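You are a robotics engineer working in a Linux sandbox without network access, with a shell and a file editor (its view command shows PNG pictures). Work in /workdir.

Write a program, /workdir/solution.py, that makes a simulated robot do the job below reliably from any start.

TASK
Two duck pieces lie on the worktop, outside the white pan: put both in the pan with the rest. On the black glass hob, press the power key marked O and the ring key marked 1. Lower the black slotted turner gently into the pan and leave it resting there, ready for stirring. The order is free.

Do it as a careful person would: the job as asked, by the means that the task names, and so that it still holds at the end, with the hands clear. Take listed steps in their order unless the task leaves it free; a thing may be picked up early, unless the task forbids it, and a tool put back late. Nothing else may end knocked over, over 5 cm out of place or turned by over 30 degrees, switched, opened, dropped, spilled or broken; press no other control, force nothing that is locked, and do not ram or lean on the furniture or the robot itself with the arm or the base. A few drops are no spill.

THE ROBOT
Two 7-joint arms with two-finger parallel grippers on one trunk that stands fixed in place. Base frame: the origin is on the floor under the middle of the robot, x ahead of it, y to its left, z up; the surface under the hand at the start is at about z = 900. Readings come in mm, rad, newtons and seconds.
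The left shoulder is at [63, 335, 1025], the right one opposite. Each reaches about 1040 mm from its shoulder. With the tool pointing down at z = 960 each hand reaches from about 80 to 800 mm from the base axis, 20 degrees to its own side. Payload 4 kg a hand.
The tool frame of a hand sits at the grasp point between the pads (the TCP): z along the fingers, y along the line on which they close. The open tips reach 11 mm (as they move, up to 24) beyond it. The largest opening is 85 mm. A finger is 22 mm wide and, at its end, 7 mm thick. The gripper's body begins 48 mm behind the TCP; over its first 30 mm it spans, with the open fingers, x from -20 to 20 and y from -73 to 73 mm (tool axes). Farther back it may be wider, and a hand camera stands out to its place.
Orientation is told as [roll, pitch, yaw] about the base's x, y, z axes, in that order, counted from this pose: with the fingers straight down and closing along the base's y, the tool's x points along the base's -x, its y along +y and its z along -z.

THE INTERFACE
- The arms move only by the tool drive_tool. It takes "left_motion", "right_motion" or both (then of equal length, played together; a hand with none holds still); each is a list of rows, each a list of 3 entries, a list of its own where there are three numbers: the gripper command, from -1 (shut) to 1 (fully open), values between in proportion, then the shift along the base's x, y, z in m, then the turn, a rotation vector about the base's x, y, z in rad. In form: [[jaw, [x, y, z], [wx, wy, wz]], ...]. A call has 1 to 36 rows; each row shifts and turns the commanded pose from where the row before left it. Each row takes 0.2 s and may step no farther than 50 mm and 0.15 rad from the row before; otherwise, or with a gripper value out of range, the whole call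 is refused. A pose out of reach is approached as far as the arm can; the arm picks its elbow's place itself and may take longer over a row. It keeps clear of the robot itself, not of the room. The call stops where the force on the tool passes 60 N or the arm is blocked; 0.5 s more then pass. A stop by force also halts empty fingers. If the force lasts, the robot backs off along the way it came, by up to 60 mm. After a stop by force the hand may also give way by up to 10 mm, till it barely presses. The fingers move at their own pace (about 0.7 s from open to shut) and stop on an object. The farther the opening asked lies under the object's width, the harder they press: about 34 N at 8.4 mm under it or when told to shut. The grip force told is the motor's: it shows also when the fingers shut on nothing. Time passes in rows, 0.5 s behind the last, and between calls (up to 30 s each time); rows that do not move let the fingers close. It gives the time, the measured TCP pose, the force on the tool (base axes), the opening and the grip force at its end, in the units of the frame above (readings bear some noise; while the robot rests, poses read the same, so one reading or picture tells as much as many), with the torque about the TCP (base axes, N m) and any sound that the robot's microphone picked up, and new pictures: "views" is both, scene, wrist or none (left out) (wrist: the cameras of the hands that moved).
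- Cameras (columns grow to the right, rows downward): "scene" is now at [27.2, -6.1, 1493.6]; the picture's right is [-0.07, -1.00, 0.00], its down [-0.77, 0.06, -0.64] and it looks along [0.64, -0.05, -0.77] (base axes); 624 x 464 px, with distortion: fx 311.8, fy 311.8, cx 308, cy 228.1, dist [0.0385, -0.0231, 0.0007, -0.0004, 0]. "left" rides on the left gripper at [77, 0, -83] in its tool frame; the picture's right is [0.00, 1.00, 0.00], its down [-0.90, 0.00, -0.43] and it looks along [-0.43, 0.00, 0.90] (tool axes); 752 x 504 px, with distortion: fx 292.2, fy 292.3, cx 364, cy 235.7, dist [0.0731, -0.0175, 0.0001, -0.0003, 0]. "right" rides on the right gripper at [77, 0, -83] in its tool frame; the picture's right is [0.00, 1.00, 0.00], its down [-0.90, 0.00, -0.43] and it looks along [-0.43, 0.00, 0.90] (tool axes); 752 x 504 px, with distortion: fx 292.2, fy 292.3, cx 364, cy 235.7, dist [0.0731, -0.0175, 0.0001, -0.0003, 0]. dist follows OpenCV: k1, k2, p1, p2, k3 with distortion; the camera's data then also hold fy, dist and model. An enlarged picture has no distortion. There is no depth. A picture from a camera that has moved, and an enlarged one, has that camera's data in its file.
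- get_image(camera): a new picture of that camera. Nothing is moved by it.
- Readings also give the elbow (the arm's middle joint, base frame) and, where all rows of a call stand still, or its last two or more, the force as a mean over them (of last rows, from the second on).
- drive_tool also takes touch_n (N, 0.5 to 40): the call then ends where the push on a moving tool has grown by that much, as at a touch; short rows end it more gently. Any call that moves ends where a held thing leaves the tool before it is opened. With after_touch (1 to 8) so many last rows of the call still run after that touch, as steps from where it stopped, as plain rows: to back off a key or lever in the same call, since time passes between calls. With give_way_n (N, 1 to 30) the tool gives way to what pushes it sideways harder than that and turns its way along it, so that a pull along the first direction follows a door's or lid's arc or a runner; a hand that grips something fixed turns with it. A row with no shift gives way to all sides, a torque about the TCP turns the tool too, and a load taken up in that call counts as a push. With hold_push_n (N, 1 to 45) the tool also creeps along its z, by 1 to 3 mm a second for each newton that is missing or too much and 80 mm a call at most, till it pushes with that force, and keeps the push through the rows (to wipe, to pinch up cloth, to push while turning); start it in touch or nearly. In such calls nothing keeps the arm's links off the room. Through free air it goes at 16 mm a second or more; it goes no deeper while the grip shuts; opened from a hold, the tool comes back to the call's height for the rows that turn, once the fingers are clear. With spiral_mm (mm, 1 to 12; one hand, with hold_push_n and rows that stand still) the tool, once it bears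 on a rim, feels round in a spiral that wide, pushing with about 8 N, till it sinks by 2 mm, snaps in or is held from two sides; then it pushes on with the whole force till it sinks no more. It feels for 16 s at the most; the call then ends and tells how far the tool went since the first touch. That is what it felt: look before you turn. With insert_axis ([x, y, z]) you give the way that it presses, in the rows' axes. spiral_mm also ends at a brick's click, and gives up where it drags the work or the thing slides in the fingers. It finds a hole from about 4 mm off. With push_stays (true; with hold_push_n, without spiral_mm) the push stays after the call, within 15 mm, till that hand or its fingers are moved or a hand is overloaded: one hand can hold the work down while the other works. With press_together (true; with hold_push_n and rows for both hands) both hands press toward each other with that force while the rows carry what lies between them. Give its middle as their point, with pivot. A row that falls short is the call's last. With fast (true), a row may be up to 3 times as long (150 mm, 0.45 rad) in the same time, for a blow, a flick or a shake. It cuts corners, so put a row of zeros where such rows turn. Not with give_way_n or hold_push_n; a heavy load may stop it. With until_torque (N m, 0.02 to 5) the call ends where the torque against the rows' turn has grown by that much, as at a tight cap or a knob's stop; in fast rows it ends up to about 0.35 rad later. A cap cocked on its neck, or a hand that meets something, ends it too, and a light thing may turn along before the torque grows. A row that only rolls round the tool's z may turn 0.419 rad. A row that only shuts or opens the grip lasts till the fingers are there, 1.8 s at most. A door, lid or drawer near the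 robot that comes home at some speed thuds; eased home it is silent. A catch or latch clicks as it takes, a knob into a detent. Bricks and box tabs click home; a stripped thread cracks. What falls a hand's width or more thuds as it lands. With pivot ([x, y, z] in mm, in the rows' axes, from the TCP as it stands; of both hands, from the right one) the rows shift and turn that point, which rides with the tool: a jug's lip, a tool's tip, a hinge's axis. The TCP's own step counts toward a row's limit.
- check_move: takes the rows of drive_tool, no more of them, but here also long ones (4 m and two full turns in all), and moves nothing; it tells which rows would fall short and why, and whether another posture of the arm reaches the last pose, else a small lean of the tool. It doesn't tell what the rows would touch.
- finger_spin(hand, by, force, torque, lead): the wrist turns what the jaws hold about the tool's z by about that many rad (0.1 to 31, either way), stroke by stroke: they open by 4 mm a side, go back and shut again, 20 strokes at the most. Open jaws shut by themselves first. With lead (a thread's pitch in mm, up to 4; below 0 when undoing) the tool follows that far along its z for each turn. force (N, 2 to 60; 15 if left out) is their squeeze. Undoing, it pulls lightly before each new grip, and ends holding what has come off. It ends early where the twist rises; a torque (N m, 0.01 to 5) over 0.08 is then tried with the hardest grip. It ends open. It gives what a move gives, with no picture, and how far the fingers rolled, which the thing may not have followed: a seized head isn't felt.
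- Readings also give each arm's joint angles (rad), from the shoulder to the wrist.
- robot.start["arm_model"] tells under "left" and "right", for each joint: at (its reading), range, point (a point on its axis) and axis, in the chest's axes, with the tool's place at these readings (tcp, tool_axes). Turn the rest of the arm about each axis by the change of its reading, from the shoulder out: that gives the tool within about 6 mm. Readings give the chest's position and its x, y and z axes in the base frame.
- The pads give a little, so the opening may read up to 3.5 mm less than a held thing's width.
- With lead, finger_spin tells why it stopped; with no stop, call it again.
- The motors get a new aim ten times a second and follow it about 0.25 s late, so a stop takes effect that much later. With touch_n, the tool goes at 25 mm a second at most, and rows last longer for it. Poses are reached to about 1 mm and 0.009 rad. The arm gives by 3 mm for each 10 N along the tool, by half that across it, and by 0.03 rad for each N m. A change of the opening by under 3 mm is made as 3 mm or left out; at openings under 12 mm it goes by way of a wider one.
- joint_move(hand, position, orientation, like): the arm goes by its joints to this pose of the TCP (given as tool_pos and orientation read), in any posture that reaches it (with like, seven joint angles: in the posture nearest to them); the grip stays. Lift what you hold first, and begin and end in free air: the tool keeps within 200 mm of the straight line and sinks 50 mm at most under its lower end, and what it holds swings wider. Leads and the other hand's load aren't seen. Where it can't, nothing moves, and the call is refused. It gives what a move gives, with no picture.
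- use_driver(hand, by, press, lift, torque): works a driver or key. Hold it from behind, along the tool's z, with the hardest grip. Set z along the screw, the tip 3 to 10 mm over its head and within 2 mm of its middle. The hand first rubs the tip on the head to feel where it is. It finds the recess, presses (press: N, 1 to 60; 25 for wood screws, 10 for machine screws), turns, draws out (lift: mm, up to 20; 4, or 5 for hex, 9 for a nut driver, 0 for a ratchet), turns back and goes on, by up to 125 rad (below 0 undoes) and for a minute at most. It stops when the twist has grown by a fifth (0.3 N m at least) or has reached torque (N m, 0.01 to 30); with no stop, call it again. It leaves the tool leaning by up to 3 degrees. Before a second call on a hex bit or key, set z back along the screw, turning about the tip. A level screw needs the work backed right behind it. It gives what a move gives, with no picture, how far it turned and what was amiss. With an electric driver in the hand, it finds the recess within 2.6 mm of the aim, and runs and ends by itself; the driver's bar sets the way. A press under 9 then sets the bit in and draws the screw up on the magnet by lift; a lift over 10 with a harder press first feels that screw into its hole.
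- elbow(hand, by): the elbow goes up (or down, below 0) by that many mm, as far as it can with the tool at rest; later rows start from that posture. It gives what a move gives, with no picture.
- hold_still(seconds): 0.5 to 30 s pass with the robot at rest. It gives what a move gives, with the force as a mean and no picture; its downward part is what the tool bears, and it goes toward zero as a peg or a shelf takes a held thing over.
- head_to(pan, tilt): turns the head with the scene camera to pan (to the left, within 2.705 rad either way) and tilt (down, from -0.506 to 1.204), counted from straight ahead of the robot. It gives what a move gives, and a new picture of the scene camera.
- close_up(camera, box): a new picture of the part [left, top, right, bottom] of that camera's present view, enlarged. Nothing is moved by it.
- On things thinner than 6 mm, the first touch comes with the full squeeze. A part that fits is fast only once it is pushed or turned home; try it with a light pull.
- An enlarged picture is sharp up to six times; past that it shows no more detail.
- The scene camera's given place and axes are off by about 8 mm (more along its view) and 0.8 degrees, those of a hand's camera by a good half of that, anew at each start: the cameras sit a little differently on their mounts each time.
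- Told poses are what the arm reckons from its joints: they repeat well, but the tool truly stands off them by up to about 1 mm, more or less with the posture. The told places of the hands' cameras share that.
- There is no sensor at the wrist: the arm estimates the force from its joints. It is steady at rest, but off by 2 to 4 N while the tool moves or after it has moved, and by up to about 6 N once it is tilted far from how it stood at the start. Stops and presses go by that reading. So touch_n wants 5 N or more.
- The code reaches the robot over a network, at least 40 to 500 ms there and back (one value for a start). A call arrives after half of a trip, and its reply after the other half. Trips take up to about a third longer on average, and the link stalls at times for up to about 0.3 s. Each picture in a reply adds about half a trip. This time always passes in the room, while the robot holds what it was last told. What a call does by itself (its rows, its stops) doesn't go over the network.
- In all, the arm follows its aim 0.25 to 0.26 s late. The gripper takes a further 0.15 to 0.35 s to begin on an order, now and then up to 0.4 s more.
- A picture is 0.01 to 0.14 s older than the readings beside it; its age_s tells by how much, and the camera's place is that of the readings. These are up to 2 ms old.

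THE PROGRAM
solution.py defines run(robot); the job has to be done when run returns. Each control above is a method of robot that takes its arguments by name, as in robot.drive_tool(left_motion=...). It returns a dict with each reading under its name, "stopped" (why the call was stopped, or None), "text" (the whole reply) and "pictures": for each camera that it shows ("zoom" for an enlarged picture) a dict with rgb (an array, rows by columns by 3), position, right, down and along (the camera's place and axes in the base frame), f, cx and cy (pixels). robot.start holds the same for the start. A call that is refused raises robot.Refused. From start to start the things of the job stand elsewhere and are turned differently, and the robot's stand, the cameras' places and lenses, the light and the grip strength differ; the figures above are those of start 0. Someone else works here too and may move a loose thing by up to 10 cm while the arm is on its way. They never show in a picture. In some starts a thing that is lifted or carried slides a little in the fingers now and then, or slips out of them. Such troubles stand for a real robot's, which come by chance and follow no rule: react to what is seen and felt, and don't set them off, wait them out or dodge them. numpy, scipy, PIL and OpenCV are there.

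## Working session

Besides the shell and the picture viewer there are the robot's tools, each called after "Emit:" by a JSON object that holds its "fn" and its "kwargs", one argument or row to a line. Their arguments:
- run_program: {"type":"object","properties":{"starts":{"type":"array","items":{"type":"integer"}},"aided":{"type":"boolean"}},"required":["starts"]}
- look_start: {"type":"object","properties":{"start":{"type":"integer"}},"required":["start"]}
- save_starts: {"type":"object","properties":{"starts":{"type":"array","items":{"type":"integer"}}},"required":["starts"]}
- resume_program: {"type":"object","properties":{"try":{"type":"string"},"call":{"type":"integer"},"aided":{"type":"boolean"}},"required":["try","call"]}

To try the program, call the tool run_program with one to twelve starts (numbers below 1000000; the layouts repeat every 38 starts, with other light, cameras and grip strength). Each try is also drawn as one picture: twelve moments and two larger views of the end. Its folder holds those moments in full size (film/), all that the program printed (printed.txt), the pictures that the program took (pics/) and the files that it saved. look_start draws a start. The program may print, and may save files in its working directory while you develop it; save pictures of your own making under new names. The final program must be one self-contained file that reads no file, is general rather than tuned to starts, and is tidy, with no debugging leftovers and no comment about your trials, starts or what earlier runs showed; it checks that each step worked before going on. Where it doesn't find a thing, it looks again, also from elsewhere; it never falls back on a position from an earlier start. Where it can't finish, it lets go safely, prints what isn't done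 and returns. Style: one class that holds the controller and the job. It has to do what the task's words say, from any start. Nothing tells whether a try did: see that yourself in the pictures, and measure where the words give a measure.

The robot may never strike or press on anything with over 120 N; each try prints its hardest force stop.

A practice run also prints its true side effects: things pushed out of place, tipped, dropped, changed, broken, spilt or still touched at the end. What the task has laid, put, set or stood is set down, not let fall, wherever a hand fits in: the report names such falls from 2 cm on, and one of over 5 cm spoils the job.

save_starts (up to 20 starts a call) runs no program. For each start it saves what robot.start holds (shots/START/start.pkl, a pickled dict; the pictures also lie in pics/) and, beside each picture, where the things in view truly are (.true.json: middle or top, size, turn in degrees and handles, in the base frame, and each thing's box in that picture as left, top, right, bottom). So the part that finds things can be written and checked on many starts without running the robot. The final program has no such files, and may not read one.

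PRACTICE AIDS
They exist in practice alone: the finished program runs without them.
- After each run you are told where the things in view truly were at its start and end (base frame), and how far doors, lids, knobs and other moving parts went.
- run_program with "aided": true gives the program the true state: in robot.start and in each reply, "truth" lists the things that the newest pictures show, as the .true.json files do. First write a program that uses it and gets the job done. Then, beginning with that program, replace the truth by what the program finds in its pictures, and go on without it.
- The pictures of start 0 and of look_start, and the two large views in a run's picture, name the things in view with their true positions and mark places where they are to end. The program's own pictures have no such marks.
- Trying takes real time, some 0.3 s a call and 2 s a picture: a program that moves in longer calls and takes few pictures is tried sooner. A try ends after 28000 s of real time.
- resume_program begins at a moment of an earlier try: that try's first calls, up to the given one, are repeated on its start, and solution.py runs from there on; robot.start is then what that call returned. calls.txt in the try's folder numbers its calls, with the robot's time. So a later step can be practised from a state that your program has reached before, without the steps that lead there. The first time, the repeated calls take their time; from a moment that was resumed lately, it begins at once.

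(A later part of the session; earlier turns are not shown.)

```bash
cd /workdir && sed -n 1,330p dev/main.py
```

```text
"""Put two duck pieces in the pan, rest the turner in it and switch on ring 1 of the hob.

Lengths are in mm, angles in rad, places in the robot's base frame. A pose is a pair of a place
and a rotation matrix. The head camera finds things; a hand camera finds them again from close by
just before the hand acts.
"""
from itertools import product

import cv2
import numpy as np
from scipy import ndimage
from scipy.spatial import Delaunay
from scipy.spatial.transform import Rotation

DEG = np.pi / 180
UP = np.array([0.0, 0.0, 1.0])

# The robot.
SIDE = {"left": 1, "right": -1}
FULL_OPENING = 85.0
JAW_STEP = 3.1                          # the least change of the opening that the gripper makes
LIGHT_GRIP = 4.0                        # N
FIRM_GRIP = 11.0                        # N; more would squeeze a tapering piece of meat out
WRIST_TO_TCP = 310.0
WRIST_RANGE = (275.0, 714.0)            # usable distances from the shoulder to the wrist
TIP_REACH = 23.5                        # of the nearly shut fingertips beyond the TCP
CAMERA_AHEAD = np.diag([1.0, -1.0, -1.0])   # fingers down, hand camera on the side of +x

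EASY_POSTURE = [0.0, 0.4, 0.6, 1.1, -0.2, 1.7, 0.6]       # joint angles far from every limit
HEAD_VIEWS = ((0.0, 0.85), (0.3, 0.75), (-0.3, 0.95))     # pan, tilt
AHEAD = np.array([620.0, 0.0, 913.0])   # the middle of what the arms reach on the worktop

# Heights in the kitchen.
WORKTOP = 900.0
GLASS = WORKTOP + 5
PAN_FLOOR = GLASS + 5
PAN_RIM = GLASS + 58
BOWL_RIM = WORKTOP + 100
HOVER = WORKTOP + 140                   # a TCP this high carries things over both rims
CLOSE_LOOKS = ((25, HOVER + 20), (-15, HOVER - 25), (0, HOVER + 110))   # TCP short of a piece, and its height

# Shapes of the things.
PAN_RADIUS = 151.0
PAN_OVER_HANDLES = 188.0
PAN_CELLS = np.moveaxis(np.mgrid[-160:161, -160:161], 0, -1)    # a grid round the pan's middle
BOWL_RADIUS = 105.0
DUCK_HEIGHT = 27.0
DUCK_MARGIN = 30.0                      # the fingers come down this much wider than the piece
KEY_RADIUS = 9.3
KEYS = {"O": 130.0, "-": 85.0, "+": 45.0, "1": -20.0, "2": -75.0, "3": -130.0}   # along the row
KEY_TILT = 30 * DEG                     # leaning back this much, the hand passes under no handle
DIGIT_BESIDE_KEY = -21.0
TURNER_ALONG = np.array([-168, -150, -100, -70, -45, -10, 25, 45, 56, 75, 100, 130, 160])
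TURNER_HALF_WIDTH = np.array([6, 10, 10.5, 9.5, 8, 6.5, 7, 11, 14.5, 19, 23, 28, 29])
TURNER_UNDERSIDE = np.array([2, 0, 2, 5, 9, 12, 7, 3, 1, 0, 7, 17, 27])
TURNER_ON_RIM = np.array([-98.0, 0.0, 2.0])     # the point of the handle that is laid on the rim
TURNER_OPENING = 48.0
GRIP_SLACK = (-38.0, 15.0)              # uneven, since a view that cuts off the blade reads short
BLADE_FIRST = 4 * DEG                   # held this much steeper than it will lie, the blade lands first


class Trouble(Exception):
    """A step didn't go as planned; the job looks again and retries."""


class Cook:
    """The controller and the job."""

    def __init__(self, robot):
        self.robot = robot
        self.readings = dict(robot.start)
        self.opening = dict.fromkeys(SIDE, FULL_OPENING)
        self.taken_at = dict.fromkeys(SIDE)     # while a hand holds something: the pose where it took it
        chest = np.array(robot.start["chest position"])
        self.shoulder = {hand: chest + robot.start["arm_model"][hand]["point"][1] for hand in SIDE}
        self.white = {name: self.white_of(shot) for name, shot in robot.start["pictures"].items()}
        self.whole = {}                 # each camera's latest whole picture
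        self.main = self.helper = None  # the hand on the side of the pan, and the other one
        self.pan = self.bowl = self.panel = None
        self.failed_grips = []          # the lines along which the present duck piece didn't hold
        self.meat = self.loose = None   # maps over PAN_CELLS: the meat, and nearness to grains and oil

    # ------------------------------------------------------------------ geometry

    @staticmethod
    def unit(heading):
        return np.array([np.cos(heading), np.sin(heading), 0.0])

    @staticmethod
    def wrap(angle, near=0.0):
        return near + (angle - near + np.pi) % (2 * np.pi) - np.pi

    @staticmethod
    def attitude(heading, tilt=0.0, roll=0.0):
        """Fingers down, tipped by tilt toward heading; the hand camera is on that side."""
        return Rotation.from_euler("ZXY", [heading, roll, -tilt]).as_matrix() @ CAMERA_AHEAD

    @staticmethod
    def frame(place, heading, pitch=0.0):
        """A thing's own frame: x toward heading, dipping by pitch."""
        return place, Rotation.from_euler("ZY", [heading, pitch]).as_matrix()

    @staticmethod
    def relative(pose, frame):
        return frame[1].T @ (pose[0] - frame[0]), frame[1].T @ pose[1]

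    @staticmethod
    def absolute(pose, frame):
        return frame[0] + frame[1] @ pose[0], frame[1] @ pose[1]

    def angles(self, rotation, near):
        heading, roll, pitch = Rotation.from_matrix(rotation @ CAMERA_AHEAD).as_euler("ZXY")
        return np.array([self.wrap(heading, near), -pitch, roll])

    def bearing(self, hand, place):
        x, y = place[:2] - self.shoulder[hand][:2]
        return np.arctan2(y, x)

    def reaches(self, hand, place, rotation):
        """Whether the elbow and the wrist joints have room to spare in this pose."""
        wrist = place - WRIST_TO_TCP * rotation[:, 2]
        distance = np.linalg.norm(wrist - self.shoulder[hand])
        bearing = self.bearing(hand, wrist)
        twist = self.angles(rotation, bearing)[0] - bearing
        return WRIST_RANGE[0] < distance < WRIST_RANGE[1] and abs(twist) < 140 * DEG and wrist[0] > 170

    def within_reach(self, hand, place, least_tilt=0):
        """The most upright pose at a place, or as near to it as the hand gets."""
        heading = self.bearing(hand, place)
        for short, tilt in product(range(0, 400, 20), range(least_tilt, 46, 5)):
            pose = place - short * self.unit(heading), self.attitude(heading, tilt * DEG)
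            if self.reaches(hand, *pose):
                return pose
        return place, self.attitude(heading)

    def gap(self, points):
        """How far points stay from the keys, from the pan and the mixing bowl, and from under their rims."""
        shapes = [(self.pan, PAN_OVER_HANDLES, PAN_RIM), (self.bowl, BOWL_RADIUS, BOWL_RIM)]
        shapes += [(self.on_panel(key), 2 * KEY_RADIUS, GLASS + 20) for key in KEYS.values()]
        gap = np.inf
        for centre, radius, top in shapes:
            if centre is not None:
                beside = np.linalg.norm(points[:, :2] - centre[:2], axis=1) - radius
                gap = min(gap, np.maximum(beside, points[:, 2] - top).min())
        return gap

    def clearance(self, place, rotation, opening):
        """The gap that the gripper and its camera leave."""
        half = opening / 2
        sections = [(11, half + 7, 20), (13, half + 16, -10), (14, half + 32, -28),
                    (16, half / 2 + 50, -52), (18, half / 4 + 63, -73), (37, 37, -110)]
        hull = [(a * x, b * y, z) for x, y, z in sections for a in (-1, 0, 1) for b in (-1, 1)]
        hull += list(product((55, 100), (-22, 22), (-62,)))
        return self.gap(place + np.array(hull) @ rotation.T)

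    # ------------------------------------------------------------------ motion

    def pose(self, hand):
        turn = Rotation.from_euler("xyz", self.readings[hand + "_orientation"]).as_matrix()
        return np.array(self.readings[hand + "_tool_pos"]), turn @ np.diag([-1.0, 1.0, -1.0])

    def note(self, reply):
        self.readings.update(reply)
        return reply

    def row(self, hand, shift=(0, 0, 0), turn=(0, 0, 0)):
        jaw = 2 * self.opening[hand] / FULL_OPENING - 1
        return [float(jaw), [float(v) / 1000 for v in shift], [float(v) for v in turn]]

    def drive(self, hand, rows, **options):
        """Play the rows and tell why they were stopped, if they were."""
        try:
            stopped = self.note(self.robot.drive_tool(**{hand + "_motion": rows}, **options))["stopped"]
        except self.robot.Refused as refusal:
            raise Trouble(f"a move was refused ({refusal})") from refusal
        empty = self.readings[hand + "_grip_width"] < 4 or self.readings[hand + "_gripper_force"] < 1
        if self.taken_at[hand] and (empty or "left the" in (stopped or "")):
            self.taken_at[hand] = None
            raise Trouble("it slipped out of the fingers")
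        return stopped

    def move(self, hand, place, rotation=None, step=40.0):
        """Go straight to a pose, easing in and out, the wrist turning the way that it has room."""
        for _ in range(3):
            here, now = self.pose(hand)
            rotation = now if rotation is None else rotation
            joints = self.readings[hand + "_joint angles"]
            first = self.angles(now, -SIDE[hand] * (joints[0] - joints[2] + joints[6]))
            last = self.angles(rotation, self.bearing(hand, place - WRIST_TO_TCP * rotation[:, 2]))
            length = max(np.linalg.norm(place - here) / step, np.linalg.norm(last - first) / 0.125)
            count = int(np.ceil(length)) + 2
            pace = np.minimum(np.minimum(np.arange(1, count + 1), np.arange(count, 0, -1)), 2)
            shares = np.r_[0, np.cumsum(pace)] / pace.sum()
            turns = [self.attitude(*(first + share * (last - first))) for share in shares]
            rows = [self.row(hand, (place - here) * (shares[i + 1] - shares[i]),
                             Rotation.from_matrix(turns[i + 1] @ turns[i].T).as_rotvec())
                    for i in range(count)]
            stopped = self.drive(hand, rows[:36])
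            here, now = self.pose(hand)
            if np.linalg.norm(place - here) < 4 and Rotation.from_matrix(rotation @ now.T).magnitude() < 0.04:
                return
            if stopped and "force" in stopped:
                break
        raise Trouble(f"the {hand} hand didn't get where it should ({stopped})")

    def rise(self, hand, height):
        place = self.pose(hand)[0]
        if place[2] < height - 5:
            self.move(hand, np.r_[place[:2], height], step=25)

    def lower(self, hand, height):
        """Sink slowly to a height or to a touch, and tell whether it touched.

        The force is only an estimate, so a touch counts when it is felt twice at the same height.
        """
        felt_at = np.inf
        for _ in range(8):
            drop = self.pose(hand)[0][2] - height
            count = int(np.ceil(drop / 1.6))
            if count < 1:
                break
            touched = self.drive(hand, [self.row(hand, -UP * drop / count)] * min(count, 36), touch_n=5.5)
            if touched and felt_at - self.pose(hand)[0][2] < 2:
                return True
            if touched:
                felt_at = self.pose(hand)[0][2]
            elif count <= 36:
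                break
        return False

    def reach_down(self, hand, place, rotation):
        """Bring the open fingers down round a thing on the worktop."""
        self.move(hand, place + 35 * UP, rotation, step=18)
        if self.lower(hand, place[2] + 1) and self.pose(hand)[0][2] > place[2] + 7:
            raise Trouble("a finger met something on the way down")
        self.lower(hand, place[2])

    def set_opening(self, hand, *openings):
        rows = []
        for opening in openings:
            self.opening[hand] = opening
            rows.append(self.row(hand))
        self.drive(hand, rows)

    def close_lightly(self, hand, widths):
        """Shut the fingers till they just press, easing off if they overdo it; small changes go by a wider opening."""
        self.set_opening(hand, widths[1])
        for _ in range(30):
            opening, force = self.opening[hand], self.readings[hand + "_gripper_force"]
            if LIGHT_GRIP <= force <= FIRM_GRIP or opening <= widths[0]:
                break
            goal = opening + (JAW_STEP / 3 if force > FIRM_GRIP else -JAW_STEP / 2)
            self.set_opening(hand, min(max(opening, goal) + JAW_STEP, FULL_OPENING), goal)

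    def confirm_grasp(self, hand, widths):
        width = self.readings[hand + "_grip_width"]
        if not widths[0] < width < widths[1] or self.readings[hand + "_gripper_force"] < LIGHT_GRIP:
            raise Trouble(f"the fingers shut at {width:.0f} mm")
        self.taken_at[hand] = self.pose(hand)
        return width

    def release(self, hand, margin):
        self.taken_at[hand] = None
        self.set_opening(hand, min(self.readings[hand + "_grip_width"] + margin, FULL_OPENING))

    def park(self, hand):
        """Take the open hand up and to its own side, out of the head camera's view, in an easy posture."""
        place = np.array([450.0, SIDE[hand] * 560.0, 1160.0])
        here = self.pose(hand)[0]
        if np.linalg.norm(place - here) < 20:
            return
        self.rise(hand, HOVER)
        self.opening[hand] = FULL_OPENING
        if here[2] < 1125:
            self.move(hand, *self.within_reach(hand, np.array([480.0, 0.7 * here[1] + 0.3 * place[1], 1130.0])))
        try:
            self.note(self.robot.joint_move(hand=hand, position=place.tolist(), orientation=[0, 0, np.pi],
                                            like=EASY_POSTURE))
        except self.robot.Refused:
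            self.move(hand, place, self.attitude(0.0))

    def set_down(self, hand, place, rotation):
        """Carry what the hand holds to a pose on the worktop, and let go there."""
        self.rise(hand, HOVER)
        self.move(hand, np.r_[place[:2], HOVER], rotation, step=25)
        self.move(hand, place + 25 * UP, step=15)
        self.lower(hand, place[2] - 1)
        self.release(hand, 20)

    def let_go_safely(self):
        """Put back what a hand still holds, free the fingers and withdraw both hands."""
        for hand in SIDE:
            try:
                if self.taken_at[hand]:
                    self.set_down(hand, *self.taken_at[hand])
            except Trouble as trouble:
                print("While putting back:", trouble)
            try:
                if self.taken_at[hand]:
                    self.lower(hand, WORKTOP + TIP_REACH)
                if self.readings[hand + "_gripper_force"] > 1:
                    self.release(hand, 18)
                self.park(hand)
            except Trouble as trouble:
                print("While withdrawing:", trouble)

    # ------------------------------------------------------------------ pictures

    @staticmethod
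    def white_of(shot):
        """A camera's colour cast, from the bright worktop that fills much of its picture."""
        pixels = shot["rgb"].reshape(-1, 3).astype(np.float32)
        pixels = pixels[pixels.max(axis=1) < 252]
        level = pixels.min(axis=1)
        colour = np.median(pixels[level >= np.percentile(level, 65)], axis=0)
        return colour / colour.mean()

    @staticmethod
    def project(shot, points):
        rays = points - shot["position"]
        depth = np.maximum(rays @ shot["along"], 1.0)
        x, y = rays @ shot["right"] / depth, rays @ shot["down"] / depth
        k1, k2 = shot.get("dist", (0, 0))[:2]
        square = np.minimum(x * x + y * y, 3.0)
        gain = shot["f"] * (1 + k1 * square + k2 * square ** 2)
        return gain * x + shot["cx"], gain * y + shot["cy"]

    def picture(self, camera, around=None, half=None):
        """A new picture; with around and half, enlarged to that patch of the worktop."""
        if around is None:
```

```bash
cd /workdir && sed -n 330,680p dev/main.py
```

```text
        if around is None:
            shot = self.whole[camera] = self.note(self.robot.get_image(camera=camera))["pictures"][camera]
        else:
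            corners = around + np.array(list(product((-1, 1), (-1, 1), (0,)))) * (*half, 0)
            columns, rows = self.project(self.whole[camera], corners)
            height, width = self.whole[camera]["rgb"].shape[:2]
            box = [max(columns.min(), 0), max(rows.min(), 0), min(columns.max(), width), min(rows.max(), height)]
            shot = self.note(self.robot.close_up(camera=camera, box=[int(v) for v in box]))["pictures"]["zoom"]
        shot = dict(shot, rgb=shot["rgb"] / self.white[camera])
        if camera in SIDE:
            shot["gripper"] = (*self.pose(camera), self.readings[camera + "_grip_width"], bool(self.taken_at[camera]))
        return shot

    def top_view(self, shot, centre, half, cell, relief=None):
        """The picture laid on the level of centre, or on heights relief(places): colours, what is seen, places."""
        steps = [np.arange(-int(h / cell), int(h / cell) + 1) * cell for h in half]
        places = centre + np.stack(np.meshgrid(*steps, [0.0], indexing="ij"), axis=-1)[:, :, 0]
        if relief:
            places[..., 2] = relief(places)
        columns, rows = self.project(shot, places)
        rgb = shot["rgb"].astype(np.float32)
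        seen = (columns > 1) & (rows > 1) & (columns < rgb.shape[1] - 2) & (rows < rgb.shape[0] - 2)
        if "gripper" in shot:
            place, rotation, opening, holding = shot["gripper"]
            eye, rays = (shot["position"] - place) @ rotation, (places - shot["position"]) @ rotation
            tips = TIP_REACH + (14 if holding else 6) - 12.5 * (opening / FULL_OPENING) ** 2.5
            gap = -10 if holding else opening / 2 - 6
            for x in (-14, 0, 26 if holding else 16):
                hit = eye + rays * ((x - eye[0]) / np.minimum(rays[..., :1], -1e-6))
                aside, ahead = np.abs(hit[..., 1]), hit[..., 2]
                inner = gap - 0.8 * np.maximum(-22 - ahead, 0)
                outer = opening / 2 + 18 + 0.9 * (tips - ahead)
                seen &= ~((ahead < tips) & (aside > inner) & (aside < outer)) & (ahead > -44)
        view = cv2.remap(rgb, columns.astype(np.float32), rows.astype(np.float32), cv2.INTER_LINEAR,
                         borderMode=cv2.BORDER_REPLICATE)
        return view, seen, places

    @staticmethod
    def disc(diameter, cell):
        size = 2 * max(int(diameter / cell / 2), 1) + 1
        return cv2.getStructuringElement(cv2.MORPH_ELLIPSE, (size, size))

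    @staticmethod
    def redness(view):
        return (view[..., 0] - view[..., 1]) / (view[..., 0] + view[..., 1] + 25)

    def match(self, evidence, seen, places, shape, size, headings=(0.0,), scales=(1.0,), allowed=True):
        """Where, among the allowed cells, a shape fits best: (score, place, heading).

        shape(along, across) gives the cells where evidence should be 1, and one or more sets where it
        should be 0. The score is the least difference of their means; unseen cells don't count.
        """
        cell = places[1, 0, 0] - places[0, 0, 0]
        steps = np.arange(-int(size / cell), int(size / cell) + 1) * cell
        x, y = np.meshgrid(steps, steps, indexing="ij")
        seen = seen.astype(np.float32)
        evidence = (evidence.astype(np.float32) - 0.5) * seen
        best = (-np.inf, None, None)
        for heading, scale in product(headings, scales):
            cos, sin = np.cos(heading) / scale, np.sin(heading) / scale
            on, *offs = shape(x * cos + y * sin, y * cos - x * sin)
            kernels = np.array([on / on.sum() - off / off.sum() for off in offs], np.float32)
            fit = np.min([cv2.filter2D(evidence, -1, kernel, borderType=cv2.BORDER_CONSTANT) for kernel in kernels], 0)
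            share = cv2.filter2D(seen, -1, np.abs(kernels).mean(axis=0) / 2, borderType=cv2.BORDER_CONSTANT)
            fit *= allowed / np.sqrt(np.maximum(share, 0.4))
            peak = np.unravel_index(fit.argmax(), fit.shape)
            if fit[peak] > best[0]:
                best = (float(fit[peak]), places[peak], heading)
        return best

    # ------------------------------------------------------------------ finding things

    def find_pan(self, shot, near, half, cell):
        """The pan is bright inside its thin black rim."""
        view, seen, places = self.top_view(shot, np.r_[near[:2], PAN_RIM], half, cell)
        grey = view[..., :2].mean(axis=2)
        bright = grey / (cv2.dilate(grey, self.disc(20, cell)) + 20)

        def rim(along, across):
            out = np.hypot(along, across) - PAN_RADIUS
            return (out > -7 - 2 * cell) & (out < -3 - cell / 2), np.abs(out) < 1 + cell / 2

        return self.match(bright, seen, places, rim, 165, scales=np.arange(0.97, 1.031, 0.01))

    def find_bowl(self, shot, near, half, cell):
        """The steel bowl shows as a circle of edges with plain worktop round it."""
        view, seen, places = self.top_view(shot, np.r_[near[:2], BOWL_RIM], half, cell)
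        edges = ndimage.gaussian_gradient_magnitude(np.log(view[..., 1] + 20), 0.8)

        def rim(along, across):
            out = np.hypot(along, across) - BOWL_RADIUS
            return np.abs(out + 1) < 1.5 + cell / 2, (out > 3 + 2 * cell) & (out < 12 + 3 * cell)

        return self.match(np.minimum(edges / 0.1, 1), seen, places, rim, 135, scales=np.arange(0.96, 1.041, 0.02))

    def find_panel(self, shot, near, half, cell, headings):
        """The row of white rings on the black glass."""
        view, seen, places = self.top_view(shot, np.r_[near[:2], GLASS + 1], half, cell)
        grey = view.min(axis=2)
        ground = cv2.morphologyEx(grey, cv2.MORPH_OPEN, self.disc(26, cell))
        marks = np.clip((grey - ground) / (3 * ground + 70), 0, 1)

        def rings(along, across):
            out = np.min([np.hypot(along, across - key) for key in KEYS.values()], axis=0) - KEY_RADIUS
            on = np.abs(out + 0.4 * cell - 0.5) < 0.4 + 0.6 * cell
            return on, (out > 1.5 + cell) & (out < 6 + 2 * cell) & (along > -9)

        return self.match(marks, seen, places, rings, 155, headings, scales=(0.98, 1.0, 1.02))

    def match_turner(self, dark, seen, places, near, within, headings):
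        """The turner's outline, with lighter ground on both sides and its middle within this far of near."""
        cell = places[1, 0, 0] - places[0, 0, 0]

        def outline(along, across):
            width = np.interp(along, TURNER_ALONG, TURNER_HALF_WIDTH)
            out = np.maximum(np.abs(across) - width, np.abs(along + 3) - 163)
            round_it = (out > cell / 2) & (out < 12 + cell)
            return (out < 0) / (width + 10), round_it & (across > 0), round_it & (across < 0)

        allowed = np.linalg.norm((places - near)[..., :2], axis=2) < within
        return self.match(dark, seen, places, outline, 185, headings, allowed=allowed)

    def find_turner(self, shot, near, within, cell, headings, relief=None):
        """On the worktop it is much darker than the ground nearby, also in shade."""
        view, seen, places = self.top_view(shot, near, (within + 185, within + 185), cell, relief)
        grey = view.max(axis=2) * seen
        ground = np.maximum(cv2.morphologyEx(grey, cv2.MORPH_CLOSE, self.disc(90, cell)), 0.4 * grey.max())
        dark = np.clip((0.75 - (grey + 12) / (ground + 12)) / 0.4, 0, 1)
        return self.match_turner(dark, seen, places, near, within, headings)

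    def find_turner_in_pan(self, shot):
        """Inside the rim it is the only black thing."""
        view, seen, places = self.top_view(shot, self.pan - 15 * UP, (315, 315), 2)
        seen &= np.linalg.norm((places - self.pan)[..., :2], axis=2) < PAN_RADIUS - 12
        grey = view.max(axis=2)
        dark = np.clip((0.3 - grey / np.percentile(grey[seen], 80)) / 0.2, 0, 1)
        return self.match_turner(dark, seen, places, self.pan, 130, np.arange(0, 360, 3) * DEG)

    def find_ducks(self, shot, near, half, cell):
        """Middles and outlines of the meat-red lumps outside the pan and the bowl, the nearest first."""
        view, seen, places = self.top_view(shot, np.r_[near[:2], WORKTOP + DUCK_HEIGHT / 2], half, cell)
        view = cv2.GaussianBlur(view, (0, 0), 0.7)
        red, surplus = self.redness(view), view[..., 0] - view[..., 1]
        flesh = (surplus > 20) & (red < 0.5) & (view[..., 1] - view[..., 2] < 0.4 * surplus)
        meat = (red > 0.09) & (surplus > 14) & seen
        # White fat and glare show no red, but the thin line of skin round them is redder than its ground.
        redder = [cv2.morphologyEx(tint, cv2.MORPH_TOPHAT, self.disc(9, cell)) for tint in (red, surplus)]
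        bright = seen & (view[..., 0] > 0.6 * np.percentile(view[..., 0], 90))
        skin = (redder[0] > 0.02) & (redder[1] > 8) & bright & ndimage.binary_dilation(meat, self.disc(44, cell))
        whole = cv2.morphologyEx((meat | skin).astype(np.uint8), cv2.MORPH_CLOSE, self.disc(9, cell))
        solid = cv2.morphologyEx(ndimage.binary_fill_holes(whole).astype(np.uint8), cv2.MORPH_OPEN, self.disc(7, cell))
        labels, count = ndimage.label(solid)
        ducks = []
        for label in range(1, count + 1):
            lump = labels == label
            if not 200 < lump.sum() * cell ** 2 < 3200 or (lump & meat).sum() * cell ** 2 < 60:
                continue
            if np.median(surplus[lump & meat]) < 28 or flesh[lump & meat].mean() < 0.25:
                continue
            piece = whole & cv2.dilate(lump.astype(np.uint8), self.disc(24, cell))
            outline = cv2.convexHull(places[piece > 0, :2].astype(np.float32))
            narrow, wide = sorted(cv2.minAreaRect(outline)[1])
            moments = cv2.moments(outline)
            centre = np.array([moments["m10"] / moments["m00"], moments["m01"] / moments["m00"], places[0, 0, 2]])
            ray = centre - shot["position"]
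            hidden = [np.linalg.norm((centre + ray * (rim[2] - centre[2]) / ray[2] - rim)[:2]) < radius
                      for rim, radius in ((self.pan, PAN_RADIUS), (self.bowl, BOWL_RADIUS + 8)) if rim is not None]
            if narrow > 14 and wide < 85 and centre[0] < self.pan[0] - 40 and not any(hidden):
                ducks.append((centre, outline[:, 0]))
        return sorted(ducks, key=lambda duck: np.linalg.norm(duck[0][:2] - near[:2]))

    # ------------------------------------------------------------------ looking round

    def views(self):
        """Pictures of the worktop: from the head with the hands out of the way, then from the hands."""
        for pan, tilt in HEAD_VIEWS:
            for hand in SIDE:
                self.park(hand)
            if np.abs(np.subtract(self.readings["head pan, tilt"], (pan, tilt))).max() > 0.02:
                self.note(self.robot.head_to(pan=pan, tilt=tilt))
            yield self.picture("scene")
        for hand in SIDE:
            shot = self.look_down(hand, AHEAD + (0, SIDE[hand] * 200, 0), HOVER + 160, least_tilt=25)
            self.park(hand)
            yield shot

    def look_down(self, hand, place, height, least_tilt=0):
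        """A hand camera's picture of a place, with the TCP above it at this height."""
        self.rise(hand, HOVER - 30)
        self.move(hand, *self.within_reach(hand, np.r_[place[:2], height], least_tilt))
        return self.picture(hand)

    def find_fixtures(self):
        """Find the pan, the keys and the bowl roughly, and give the hands their roles."""
        for shot in self.views():
            pan_score, pan, _ = self.find_pan(shot, AHEAD, (400, 560), 3)
            panel_score, *panel = self.find_panel(shot, AHEAD, (300, 500), 2, np.arange(-12, 13, 3) * DEG)
            if pan_score > 0.15 and panel_score > 0.3:
                self.pan, self.panel = pan, panel
                score, bowl, _ = self.find_bowl(shot, AHEAD, (400, 620), 3)
                self.bowl = bowl if score > 0.28 and np.linalg.norm(bowl - pan) > 250 else None
                self.main, self.helper = ("right", "left") if pan[1] < 0 else ("left", "right")
                self.refine_bowl()
                return True
        return False

    def refine_bowl(self):
        """The gripper may have to work right beside the bowl, so fix its place from close by."""
        if self.bowl is not None:
            hand = "left" if self.bowl[1] > 0 else "right"
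            back = 45 * self.unit(self.bearing(hand, self.bowl))
            shot = self.look_down(hand, self.bowl - back, BOWL_RIM + 130, least_tilt=25)
            score, bowl, _ = self.find_bowl(shot, self.bowl, (190, 190), 1.5)
            if score > 0.3 and np.linalg.norm(bowl - self.bowl) < 80:
                self.bowl = bowl
            self.park(hand)

    def look_over_pan(self, hand, back=35.0, least_tilt=30):
        """Fix the pan's place from above it, and give the picture."""
        place = self.pan - back * self.unit(self.bearing(hand, self.pan))
        shot = self.look_down(hand, place, PAN_RIM + 125, least_tilt)
        score, pan, _ = self.find_pan(shot, self.pan, (290, 290), 1.5)
        if score < 0.2:
            raise Trouble("the pan's rim isn't in view")
        self.pan = pan
        return shot

    def map_pan(self):
        """Note what lies where in the pan; tell by how many square mm the meat has grown."""
        self.opening[self.main] = FULL_OPENING
        shot = self.look_over_pan(self.main)
        view, seen, _ = self.top_view(shot, np.r_[self.pan[:2], PAN_FLOOR + 17], (160, 160), 1)
        floor = np.linalg.norm(PAN_CELLS, axis=2) < 122
        smooth = cv2.GaussianBlur(view, (0, 0), 1)
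        meat = (self.redness(smooth) > 0.13).astype(np.uint8)
        meat = cv2.morphologyEx(meat, cv2.MORPH_CLOSE, self.disc(3, 1))
        meat = cv2.morphologyEx(meat, cv2.MORPH_OPEN, self.disc(9, 1))
        before, self.meat = self.meat, ((meat > 0) | ~seen) & floor

        between = floor & ~ndimage.binary_dilation(self.meat, self.disc(11, 1))
        level = np.log(view[..., 1] + 20)
        rough = np.sqrt(cv2.GaussianBlur((level - cv2.GaussianBlur(level, (0, 0), 2)) ** 2, (0, 0), 2))
        grains = between & (rough > 0.045)
        yellow = self.redness(smooth[..., 1:])
        oil = between & (self.redness(smooth) < 0.08) & (yellow > np.percentile(yellow[between & ~grains], 25) + 0.1)
        oil = ndimage.binary_opening(oil, self.disc(9, 1))
        self.loose = (0.15 * grains + 1.2 * ndimage.gaussian_filter(1.0 * grains, 22)
                      + 1.5 * ndimage.binary_dilation(oil, self.disc(30, 1)))
        if before is None:
            return 0
        return int(ndimage.binary_opening(self.meat & ~before, self.disc(9, 1)).sum())

    # ------------------------------------------------------------------ the duck pieces

    def plan_duck_grip(self, hand, shot, ducks):
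        """Across the piece's narrowest way, with room for the fingers: (place, rotation, width).

        The fingertips go down to the worktop, since a piece's sloping sides squeeze out of a higher grip.
        """
        centre, outline = ducks[0]
        ray = centre - shot["position"]
        smear = 0.6 * DUCK_HEIGHT * ray[:2] / ray[2]
        view, seen, places = self.top_view(shot, centre, (70, 70), 2)
        grey = view.max(axis=2)
        offsets = places[..., :2] - centre[:2]
        outside = Delaunay(1.15 * (outline - centre[:2])).find_simplex(offsets) < 0
        things = [offsets[seen & outside & (grey < 0.3 * np.percentile(grey, 80))]]
        things += [other - centre[:2] for _, other in ducks[1:] for _ in range(10)]
        things = np.vstack(things)
        plans = []
        for twist, tilt in product(range(-120, 121, 5), (0, 10, 20, 30)):
            rotation = self.attitude(self.bearing(hand, centre) + twist * DEG, tilt * DEG)
            across = rotation[:2, 1]
            width = np.ptp(outline @ across) - abs(smear @ across)
            opening = min(width + DUCK_MARGIN, FULL_OPENING)
            place = np.r_[centre[:2], WORKTOP + 0.8 + 11 * np.sin(tilt * DEG)] - TIP_REACH * rotation[:, 2]
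            place[:2] += 7 * rotation[:2, 2]
            if not all(self.reaches(hand, np.r_[place[:2], z], rotation) for z in (place[2], HOVER - 30)):
                continue
            beside = np.abs(things @ (across[1], -across[0])) < 16
            crowd = np.sum(beside & (np.abs(things @ across) < opening / 2 + 16))
            cost = (width + 0.15 * tilt + 0.02 * abs(twist) + min(0.3 * crowd, 20)
                    + 2 * max(8 - self.clearance(place, rotation, opening), 0)
                    + 8 * sum(abs(across @ failed) > 0.94 for failed in self.failed_grips))
            plans.append((cost, (place, rotation, width)))
        if not plans:
            raise Trouble("the duck piece is out of reach")
        return min(plans, key=lambda plan: plan[0])[1]

    def pick_duck(self, hand, centre, back, height):
        """Look, line up, look again and take the piece; tell its width, or None if none is seen."""
        shot = self.look_down(hand, centre - back * self.unit(self.bearing(hand, centre)), height)
        for lined_up in (False, True, True, True):
            ducks = self.find_ducks(shot, centre, (160, 160), 1)
            if not ducks:
                return None
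            moved = np.linalg.norm((ducks[0][0] - centre)[:2])
            if lined_up and moved < 15:
                break
            centre = ducks[0][0]
            place, rotation, width = self.plan_duck_grip(hand, shot, ducks)
            self.opening[hand] = min(width + DUCK_MARGIN, FULL_OPENING)
            self.move(hand, np.r_[place[:2], HOVER - 30], rotation)
            shot = self.picture(hand)
        else:
            raise Trouble("the duck piece doesn't stay where it was seen")
        place[:2] += (ducks[0][0] - centre)[:2]
        self.reach_down(hand, place, rotation)
        self.close_lightly(hand, (14, min(width + 9, FULL_OPENING - JAW_STEP)))
        width = self.confirm_grasp(hand, (13, 55))
        force = self.readings[hand + "_gripper_force"]
        self.failed_grips.append(rotation[:2, 1])
        self.rise(hand, HOVER - 30)
        if self.readings[hand + "_gripper_force"] < min(0.6 * force, LIGHT_GRIP):
            raise Trouble("it is creeping out of the fingers")
        self.failed_grips.clear()
        return width

    def plan_duck_spot(self, hand, width):
        """The pose that sets the held piece on bare floor, away from the grains and oil that it would stir up."""
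        taken = self.meat | (np.linalg.norm(PAN_CELLS, axis=2) > 112)
        crowd = (taken + self.loose + 0.2 * np.exp(-ndimage.distance_transform_edt(~taken) / 6)).astype(np.float32)
        x, y = np.mgrid[-50:51, -50:51]
        plans = []
        for twist in range(-60, 61, 15):
            heading = self.bearing(hand, self.pan) + twist * DEG
            along, across = x * np.cos(heading) + y * np.sin(heading), y * np.cos(heading) - x * np.sin(heading)
            piece = (along / 22) ** 2 + (across / (width / 2 + 4)) ** 2 < 1
            fingers = (np.abs(along + 4) < 15) & (np.abs(across) < width / 2 + 13)
            overlap = cv2.filter2D(crowd, -1, np.maximum(2.0 * piece, fingers).astype(np.float32))
            hollows = (overlap == ndimage.minimum_filter(overlap, 15)) & ~taken
            for cell, tilt in product(zip(*np.nonzero(hollows)), range(15, 51, 5)):
                rotation = self.attitude(heading, tilt * DEG)
                place = np.r_[self.pan[:2] + PAN_CELLS[cell], PAN_FLOOR + 18] - 11 * rotation[:, 2]
                if self.reaches(hand, np.r_[place[:2], HOVER - 30], rotation):
                    plans.append((overlap[cell] + 3 * tilt + 0.3 * abs(twist), (place, rotation)))
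        if not plans:
            raise Trouble("the pan is out of reach")
        return min(plans, key=lambda plan: plan[0])[1]

    def place_duck(self, hand, width):
        self.look_over_pan(hand)
        place, rotation = self.plan_duck_spot(hand, width)
        self.move(hand, np.r_[place[:2], HOVER - 30], rotation, step=25)
        self.move(hand, place + 35 * UP, step=15)
        self.lower(hand, place[2])
        self.release(hand, 10)
        self.rise(hand, HOVER - 30)

    def next_duck(self, missed, thorough):
        """Where a piece lies outside the pan, if one is seen, and a close look that hasn't missed it yet."""
```

```bash
cd /workdir && sed -n 680,980p dev/main.py
```

```text
        """Where a piece lies outside the pan, if one is seen, and a close look that hasn't missed it yet."""
        for shot in self.views():
            for centre, _ in self.find_ducks(shot, AHEAD - (70, 0, 0), (380, 520), 2):
                misses = sum(np.linalg.norm(centre - other) < 25 for other in missed)
                if misses < len(CLOSE_LOOKS):
                    return centre, CLOSE_LOOKS[misses]
            if not thorough:
                break
        return None, None

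    def put_ducks_in_pan(self):
        """Done when two pieces have arrived in the pan and none is seen outside it."""
        arrived, missed, carried = 0, [], False
        for _ in range(14):
            try:
                if carried or self.meat is None:
                    arrived += self.map_pan() > 200
                    carried = False
                centre, look = self.next_duck(missed, thorough=arrived < 2)
                if centre is None:
                    return arrived >= 2
                near = np.linalg.norm((centre - self.shoulder[self.main])[:2]) < 800
                hand = self.main if near else self.helper
                width = self.pick_duck(hand, centre, *look)
                if width is None:
                    missed.append(centre)
                else:
                    carried = True
                    self.place_duck(hand, width)
                if hand != self.main:
                    self.park(hand)
            except Trouble as trouble:
                print("Duck piece:", trouble)
                self.let_go_safely()
        return False

    # ------------------------------------------------------------------ the keys

    def on_panel(self, along_row):
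        centre, heading = self.panel
        return centre + along_row * self.unit(heading + 90 * DEG)

    def read_hob(self, hand):
        """Fix the keys' place from close by; give the red digits beside the three ring keys."""
        centre, heading = self.panel
        for back in (55, 20, 100):
            self.rise(hand, HOVER)
            self.move(hand, np.r_[centre[:2], HOVER] - back * self.unit(heading), self.attitude(heading, KEY_TILT))
            shot = self.picture(hand)
            score, *panel = self.find_panel(shot, centre, (75, 210), 0.75, heading + np.arange(-3, 3.1, 0.75) * DEG)
            if score > 0.28:
                break
        else:
            raise Trouble("the keys aren't in view")
        self.panel = panel
        shot = self.picture(hand, self.on_panel(KEYS["2"] + DIGIT_BESIDE_KEY), (40, 85))
        views = [self.top_view(shot, self.on_panel(KEYS[ring] + DIGIT_BESIDE_KEY), (14, 11), 0.5)[0] for ring in "123"]
        return [np.clip((view[..., 0] - view[..., 1:].max(axis=2) - 20) / 60, 0, 1) for view in views]

    @staticmethod
    def hob_state(digits):
        """Whether the display is lit, and whether ring 1 shows other than the idle rings' zero."""
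        lit = [digit.sum() > 40 for digit in digits]
        if sum(lit) < 2:
            return False, False
        likeness = [cv2.matchTemplate(np.pad(digits[0], 8), idle, cv2.TM_CCORR_NORMED).max() for idle in digits[1:]]
        return True, lit[0] and max(likeness) < 0.8

    def press(self, hand, key, force, beyond):
        """One short press with the lowest edge of the shut fingertips, this far beyond the key's middle."""
        self.opening[hand] = 0.0
        ahead, rotation = self.unit(self.panel[1]), self.attitude(self.panel[1], KEY_TILT)
        above = self.on_panel(KEYS[key]) + beyond * ahead + 14 * UP - rotation @ (-11, 0, TIP_REACH)
        clear = above + 45 * UP - 45 * ahead
        self.move(hand, clear, rotation)
        self.move(hand, above, step=15)
        self.drive(hand, [self.row(hand, -2 * UP)] * int(12 + force / 3), touch_n=force, after_touch=1)
        self.move(hand, above, step=15)
        self.move(hand, clear, step=25)
        self.opening[hand] = FULL_OPENING

    def switch_on_ring(self):
        """Press the power key, then ring key 1; a key is pressed again, harder, only if it didn't take."""
        presses = {key: [(8, -1), (14, -6), (20, 4), (38, -1)] for key in "O1"}
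        for _ in range(12):
            try:
                powered, ring_on = self.hob_state(self.read_hob(self.main))
                key = "1" if powered else "O"
                if ring_on or not presses[key]:
                    return ring_on
                self.press(self.main, key, *presses[key].pop(0))
            except Trouble as trouble:
                print("Hob:", trouble)
                self.let_go_safely()
        return False

    # ------------------------------------------------------------------ the turner

    def plan_turner_grip(self, centre, heading):
        """(hand, pose, opening, final): final if that hold can go on to lay the turner in the pan.

        In a tight place the hand comes down off to one side, and a finger draws the handle in.
        """
        ahead, left = self.unit(heading), self.unit(heading + 90 * DEG)
        plans = []
        for hand, along, tilt, back in product(SIDE, (-130, -100, -80, -60, -45, -35, -25),
                                               (0, 15, 25, 35, 40, 45), (0, 180)):
            rotation = self.attitude(heading + back * DEG, tilt * DEG)
            place = centre + along * ahead - 16 * rotation[:, 2]
            place[2] = WORKTOP + 1 + np.abs(rotation[2]) @ (11, 0, TIP_REACH)
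            if not (self.reaches(hand, place, rotation) and self.reaches(hand, np.r_[place[:2], HOVER], rotation)):
                continue
            final = hand == self.main and not back and tilt >= 35 and -60 <= along <= -35
            for aside in range(-24, 25, 8):
                pose, opening = (place + aside * left, rotation), TURNER_OPENING + 1.5 * abs(aside)
                cost = (60 * (not final) + 0.3 * abs(along + 45) + 0.3 * abs(tilt - (37 if final else 20))
                        + 0.6 * abs(aside) + 8 * max(14 - self.clearance(*pose, opening), 0))
                plans.append((cost, (hand, pose, opening, final)))
        if not plans:
            raise Trouble("the turner is out of reach")
        return min(plans, key=lambda plan: plan[0])[1]

    @staticmethod
    def turner_relief(centre, ahead):
        """The heights of the turner's edges where it lies on the worktop, as a function of places."""
        return lambda places: WORKTOP + 4 + np.interp((places - centre) @ ahead, TURNER_ALONG, TURNER_UNDERSIDE)

    def spot_turner(self, shot, centre):
        """The turner's middle and the way its blade points, from a hand camera."""
        near = np.r_[centre[:2], WORKTOP + 13]
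        score, centre, heading = self.find_turner(shot, near, 140, 3, np.arange(0, 360, 4) * DEG)
        for cell, spread in ((2, 4 * DEG), (1.25, 2 * DEG)):
            headings = heading + np.linspace(-spread, spread, 9)
            relief = self.turner_relief(centre, self.unit(heading))
            score, centre, heading = self.find_turner(shot, centre, 30, cell, headings, relief)
        if score < 0.4:
            raise Trouble("the turner isn't where it was seen")
        return centre, heading

    def turner_shift(self, hand, centre, heading):
        """How far along its length the gripped turner lies from where it was seen before."""
        shot, ahead, found = self.picture(hand), self.unit(heading), centre
        headings = heading + np.arange(-3, 3.1, 1.5) * DEG
        for within in (115, 30):
            found = self.find_turner(shot, found, within, 1.5, headings, self.turner_relief(found, ahead))[1]
        return (found - centre) @ ahead

    def pick_turner(self, centre, heading):
        """Take the turner by its handle: (hand, final, the hand's pose in the turner's own frame)."""
        hand = self.plan_turner_grip(centre, heading)[0]
        shot = self.look_down(hand, centre, HOVER + 85, least_tilt=25)
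        centre, heading = self.spot_turner(shot, centre)
        for _ in range(4):
            hand, (place, rotation), opening, final = self.plan_turner_grip(centre, heading)
            self.park(self.helper if hand == self.main else self.main)
            self.move(hand, np.r_[place[:2], HOVER], rotation)
            planned = self.frame(np.r_[centre[:2], WORKTOP], heading)
            centre, heading = self.spot_turner(self.picture(hand), centre)
            lying = self.frame(np.r_[centre[:2], WORKTOP], heading)
            hold = self.relative((place, rotation), planned)
            if np.linalg.norm(lying[0] - planned[0]) < 18 and np.abs(lying[1] - planned[1]).max() < 0.08:
                break
        else:
            raise Trouble("the turner doesn't stay where it was seen")
        place, rotation = self.absolute(hold, lying)
        self.opening[hand] = opening
        self.move(hand, np.r_[place[:2], HOVER - 15], rotation)
        self.reach_down(hand, place, rotation)
        self.set_opening(hand, 0.0)
        self.confirm_grasp(hand, (10, 28))
        if final and not GRIP_SLACK[0] < self.turner_shift(hand, centre, heading) < GRIP_SLACK[1]:
            self.release(hand, 18)
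            raise Trouble("the fingers hold it in the wrong place")
        hold = hold[0] * (1, 0, 1), hold[1]
        self.lift_turner(hand, hold)
        return hand, final, hold

    def lift_turner(self, hand, hold):
        """Draw it out from under any rim or handle first, where it would catch."""
        place, rotation = self.pose(hand)
        edges = np.vstack([np.c_[TURNER_ALONG, side * TURNER_HALF_WIDTH, TURNER_UNDERSIDE] for side in (-1, 1)])
        edges = place + (edges - hold[0]) @ hold[1] @ rotation.T

        def cost(shift):
            room = [self.clearance(place + share * shift, rotation, 20) for share in (0.5, 1)]
            return np.linalg.norm(shift) + 20 * max(12 - min(self.gap(edges + shift), *room), 0)

        shift = min((np.array([x, y, 0.0]) for x, y in product(range(-100, 101, 10), repeat=2)), key=cost)
        if shift.any():
            self.move(hand, place + shift + 6 * UP, step=10)
            self.taken_at[hand] = place + shift, rotation
        self.move(hand, np.r_[(place + shift)[:2], HOVER], step=15)

    def relay_turner(self, hand, hold):
        """Lay the turner on the strip before the hob, where the main hand can take it the right way."""
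        side = SIDE[self.helper]
        lying = self.frame(np.array([self.panel[0][0] - 160, side * 130, WORKTOP]), side * 60 * DEG)
        self.set_down(hand, *self.absolute(hold, lying))

    def plan_turner_rest(self, hand, hold):
        """Where the blade lies lowest with the handle on the rim: that point of the rim, heading, pitch."""
        radius = np.linalg.norm(PAN_CELLS, axis=2)
        ground = np.maximum(np.interp(radius, (112, 135, PAN_RADIUS), (PAN_FLOOR, PAN_FLOOR + 22, PAN_RIM)),
                            PAN_FLOOR + 24 * self.meat)
        along = np.repeat(np.arange(-30, 165, 5), 7)
        across = np.tile(np.linspace(-1, 1, 7), len(along) // 7) * np.interp(along, TURNER_ALONG, TURNER_HALF_WIDTH)
        under = np.interp(along, TURNER_ALONG, TURNER_UNDERSIDE) - TURNER_ON_RIM[2]
        lever = along - TURNER_ON_RIM[0]
        plans = []
        for twist, aside in product(range(-50, 51, 5), range(-25, 26, 5)):
            heading = self.bearing(hand, self.pan) + twist * DEG
            ahead, left = self.unit(heading), self.unit(heading + 90 * DEG)
            rim = aside * left - np.sqrt(PAN_RADIUS ** 2 - aside ** 2) * ahead
            cells = rim + lever[:, None] * ahead + across[:, None] * left
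            below = ndimage.map_coordinates(ground, (cells[:, :2] - PAN_CELLS[0, 0]).T, order=0, mode="nearest")
            pitch = np.arcsin(np.min((PAN_RIM + under - below) / lever))
            place, rotation = self.absolute(hold, self.resting(rim, heading, pitch + BLADE_FIRST))
            if self.reaches(hand, place + 70 * UP, rotation):
                plans.append((-pitch / DEG + 0.04 * abs(twist) + 0.06 * abs(aside), (rim, heading, pitch)))
        if not plans:
            raise Trouble("the pan is out of reach")
        return min(plans, key=lambda plan: plan[0])[1]

    def resting(self, rim, heading, pitch):
        """The turner's frame with its handle on the rim, at this offset from the pan's middle."""
        place, rotation = self.frame(self.pan + rim, heading, pitch)
        return place - rotation @ TURNER_ON_RIM, rotation

    def lay_turner_in_pan(self, hand, hold):
        """Lower it blade first till the handle meets the rim, and let go."""
        self.look_over_pan(hand, back=80, least_tilt=35)
        rim, heading, pitch = self.plan_turner_rest(hand, hold)
        place, rotation = self.absolute(hold, self.resting(rim, heading, pitch + BLADE_FIRST))
        self.move(hand, place + 70 * UP, rotation, step=25)
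        self.move(hand, place + 40 * UP, step=10)
        self.lower(hand, place[2] - 18)
        self.release(hand, 18)
        self.move(hand, self.pose(hand)[0] + 60 * UP - 15 * self.unit(heading), step=15)

    def turner_rests_in_pan(self):
        """Whether its blade and its middle are seen well inside the rim."""
        self.opening[self.main] = FULL_OPENING
        back = 60 * self.unit(self.bearing(self.main, self.pan))
        shot = self.look_down(self.main, self.pan - back, PAN_RIM + 135, least_tilt=30)
        score, centre, heading = self.find_turner_in_pan(shot)
        inside = [np.linalg.norm((centre + along * self.unit(heading) - self.pan)[:2]) for along in (-20, 150)]
        return score > 0.35 and inside[0] < PAN_RADIUS - 25 and inside[1] < PAN_RADIUS - 10

    def locate_turner(self):
        """The turner's middle and heading, if it is seen outside the pan."""
        for shot in self.views():
            score, centre, heading = self.find_turner(shot, AHEAD, 400, 3, np.arange(0, 360, 4) * DEG)
            if score > 0.45 and np.linalg.norm((centre - self.pan)[:2]) > PAN_RADIUS:
                return centre, heading
        return None

    def put_turner_in_pan(self):
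        for _ in range(9):
            try:
                if self.meat is None:
                    self.map_pan()
                lying = self.locate_turner()
                if lying is None:
                    return self.turner_rests_in_pan()
                hand, final, hold = self.pick_turner(*lying)
                if not final:
                    self.relay_turner(hand, hold)
                    continue
                self.lay_turner_in_pan(hand, hold)
                if self.turner_rests_in_pan():
                    return True
            except Trouble as trouble:
                print("Turner:", trouble)
                self.let_go_safely()
        return False

    # ------------------------------------------------------------------ the job

    def run(self):
        steps = {"the duck pieces put in the pan": self.put_ducks_in_pan,
                 "the turner laid in the pan": self.put_turner_in_pan,
                 "the power key and ring key 1 pressed": self.switch_on_ring}
        undone = list(steps)
        try:
            if self.find_fixtures():
                for name, step in steps.items():
                    if step():
                        undone.remove(name)
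            else:
                print("The pan and the hob's keys weren't found.")
        except (Trouble, self.robot.Refused) as trouble:
            print("Stopped:", trouble)
        self.let_go_safely()
        print("Not done: " + "; ".join(undone) if undone else "All done.")


def run(robot):
    Cook(robot).run()
```

```bash
cd /workdir && for s in 81 90 91; do echo == $s; cat runs/027_start$s/printed.txt; ls runs/027_start$s runs/027_start$s/pics | head -80; done
```

```text
== 81
Duck piece: it slipped out of the fingers
All done.
runs/027_start81:
calls.txt
film
film.png
pics
printed.txt
solution.py

runs/027_start81/pics:
000_left.json
000_left.png
000_right.json
000_right.png
000_scene.json
000_scene.png
005_scene.json
005_scene.png
006_scene.json
006_scene.png
008_left.json
008_left.png
012_right.json
012_right.png
016_scene.json
016_scene.png
018_right.json
018_right.png
021_right.json
021_right.png
038_right.json
038_right.png
046_right.json
046_right.png
050_scene.json
050_scene.png
052_right.json
052_right.png
055_right.json
055_right.png
070_right.json
070_right.png
079_right.json
079_right.png
083_scene.json
083_scene.png
084_scene.json
084_scene.png
087_right.json
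087_right.png
089_right.json
089_right.png
097_right.json
097_right.png
100_right.json
100_right.png
110_right.json
110_right.png
112_right.json
112_right.png
113_zoom.json
113_zoom.png
123_right.json
123_right.png
124_zoom.json
124_zoom.png
133_right.json
133_right.png
134_zoom.json
134_zoom.png
== 90
Duck piece: it slipped out of the fingers
All done.
runs/027_start90:
calls.txt
film
film.png
pics
printed.txt
solution.py

runs/027_start90/pics:
000_left.json
000_left.png
000_right.json
000_right.png
000_scene.json
000_scene.png
005_scene.json
005_scene.png
006_scene.json
006_scene.png
008_left.json
008_left.png
012_right.json
012_right.png
016_scene.json
016_scene.png
018_right.json
018_right.png
021_right.json
021_right.png
039_right.json
039_right.png
051_right.json
051_right.png
055_scene.json
055_scene.png
058_right.json
058_right.png
060_right.json
060_right.png
081_right.json
081_right.png
090_right.json
090_right.png
094_scene.json
094_scene.png
095_scene.json
095_scene.png
097_left.json
097_left.png
100_left.json
100_left.png
117_scene.json
117_scene.png
119_right.json
119_right.png
121_right.json
121_right.png
129_right.json
129_right.png
132_right.json
132_right.png
141_right.json
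141_right.png
143_right.json
143_right.png
144_zoom.json
144_zoom.png
154_right.json
154_right.png
155_zoom.json
155_zoom.png
164_right.json
164_right.png
165_zoom.json
165_zoom.png
== 91
Duck piece: it slipped out of the fingers
All done.
runs/027_start91:
calls.txt
film
film.png
pics
printed.txt
solution.py

runs/027_start91/pics:
000_left.json
000_left.png
000_right.json
000_right.png
000_scene.json
000_scene.png
005_scene.json
005_scene.png
006_scene.json
006_scene.png
008_left.json
008_left.png
012_right.json
012_right.png
016_scene.json
016_scene.png
018_right.json
018_right.png
021_right.json
021_right.png
039_right.json
039_right.png
049_right.json
049_right.png
053_scene.json
053_scene.png
055_right.json
055_right.png
058_right.json
058_right.png
073_scene.json
073_scene.png
075_right.json
075_right.png
077_right.json
077_right.png
092_right.json
092_right.png
102_right.json
102_right.png
106_scene.json
106_scene.png
107_scene.json
107_scene.png
109_right.json
109_right.png
112_right.json
112_right.png
119_right.json
119_right.png
122_right.json
122_right.png
132_right.json
132_right.png
134_right.json
134_right.png
135_zoom.json
135_zoom.png
145_right.json
145_right.png
146_zoom.json
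146_zoom.png
155_right.json
155_right.png
156_zoom.json
156_zoom.png
```

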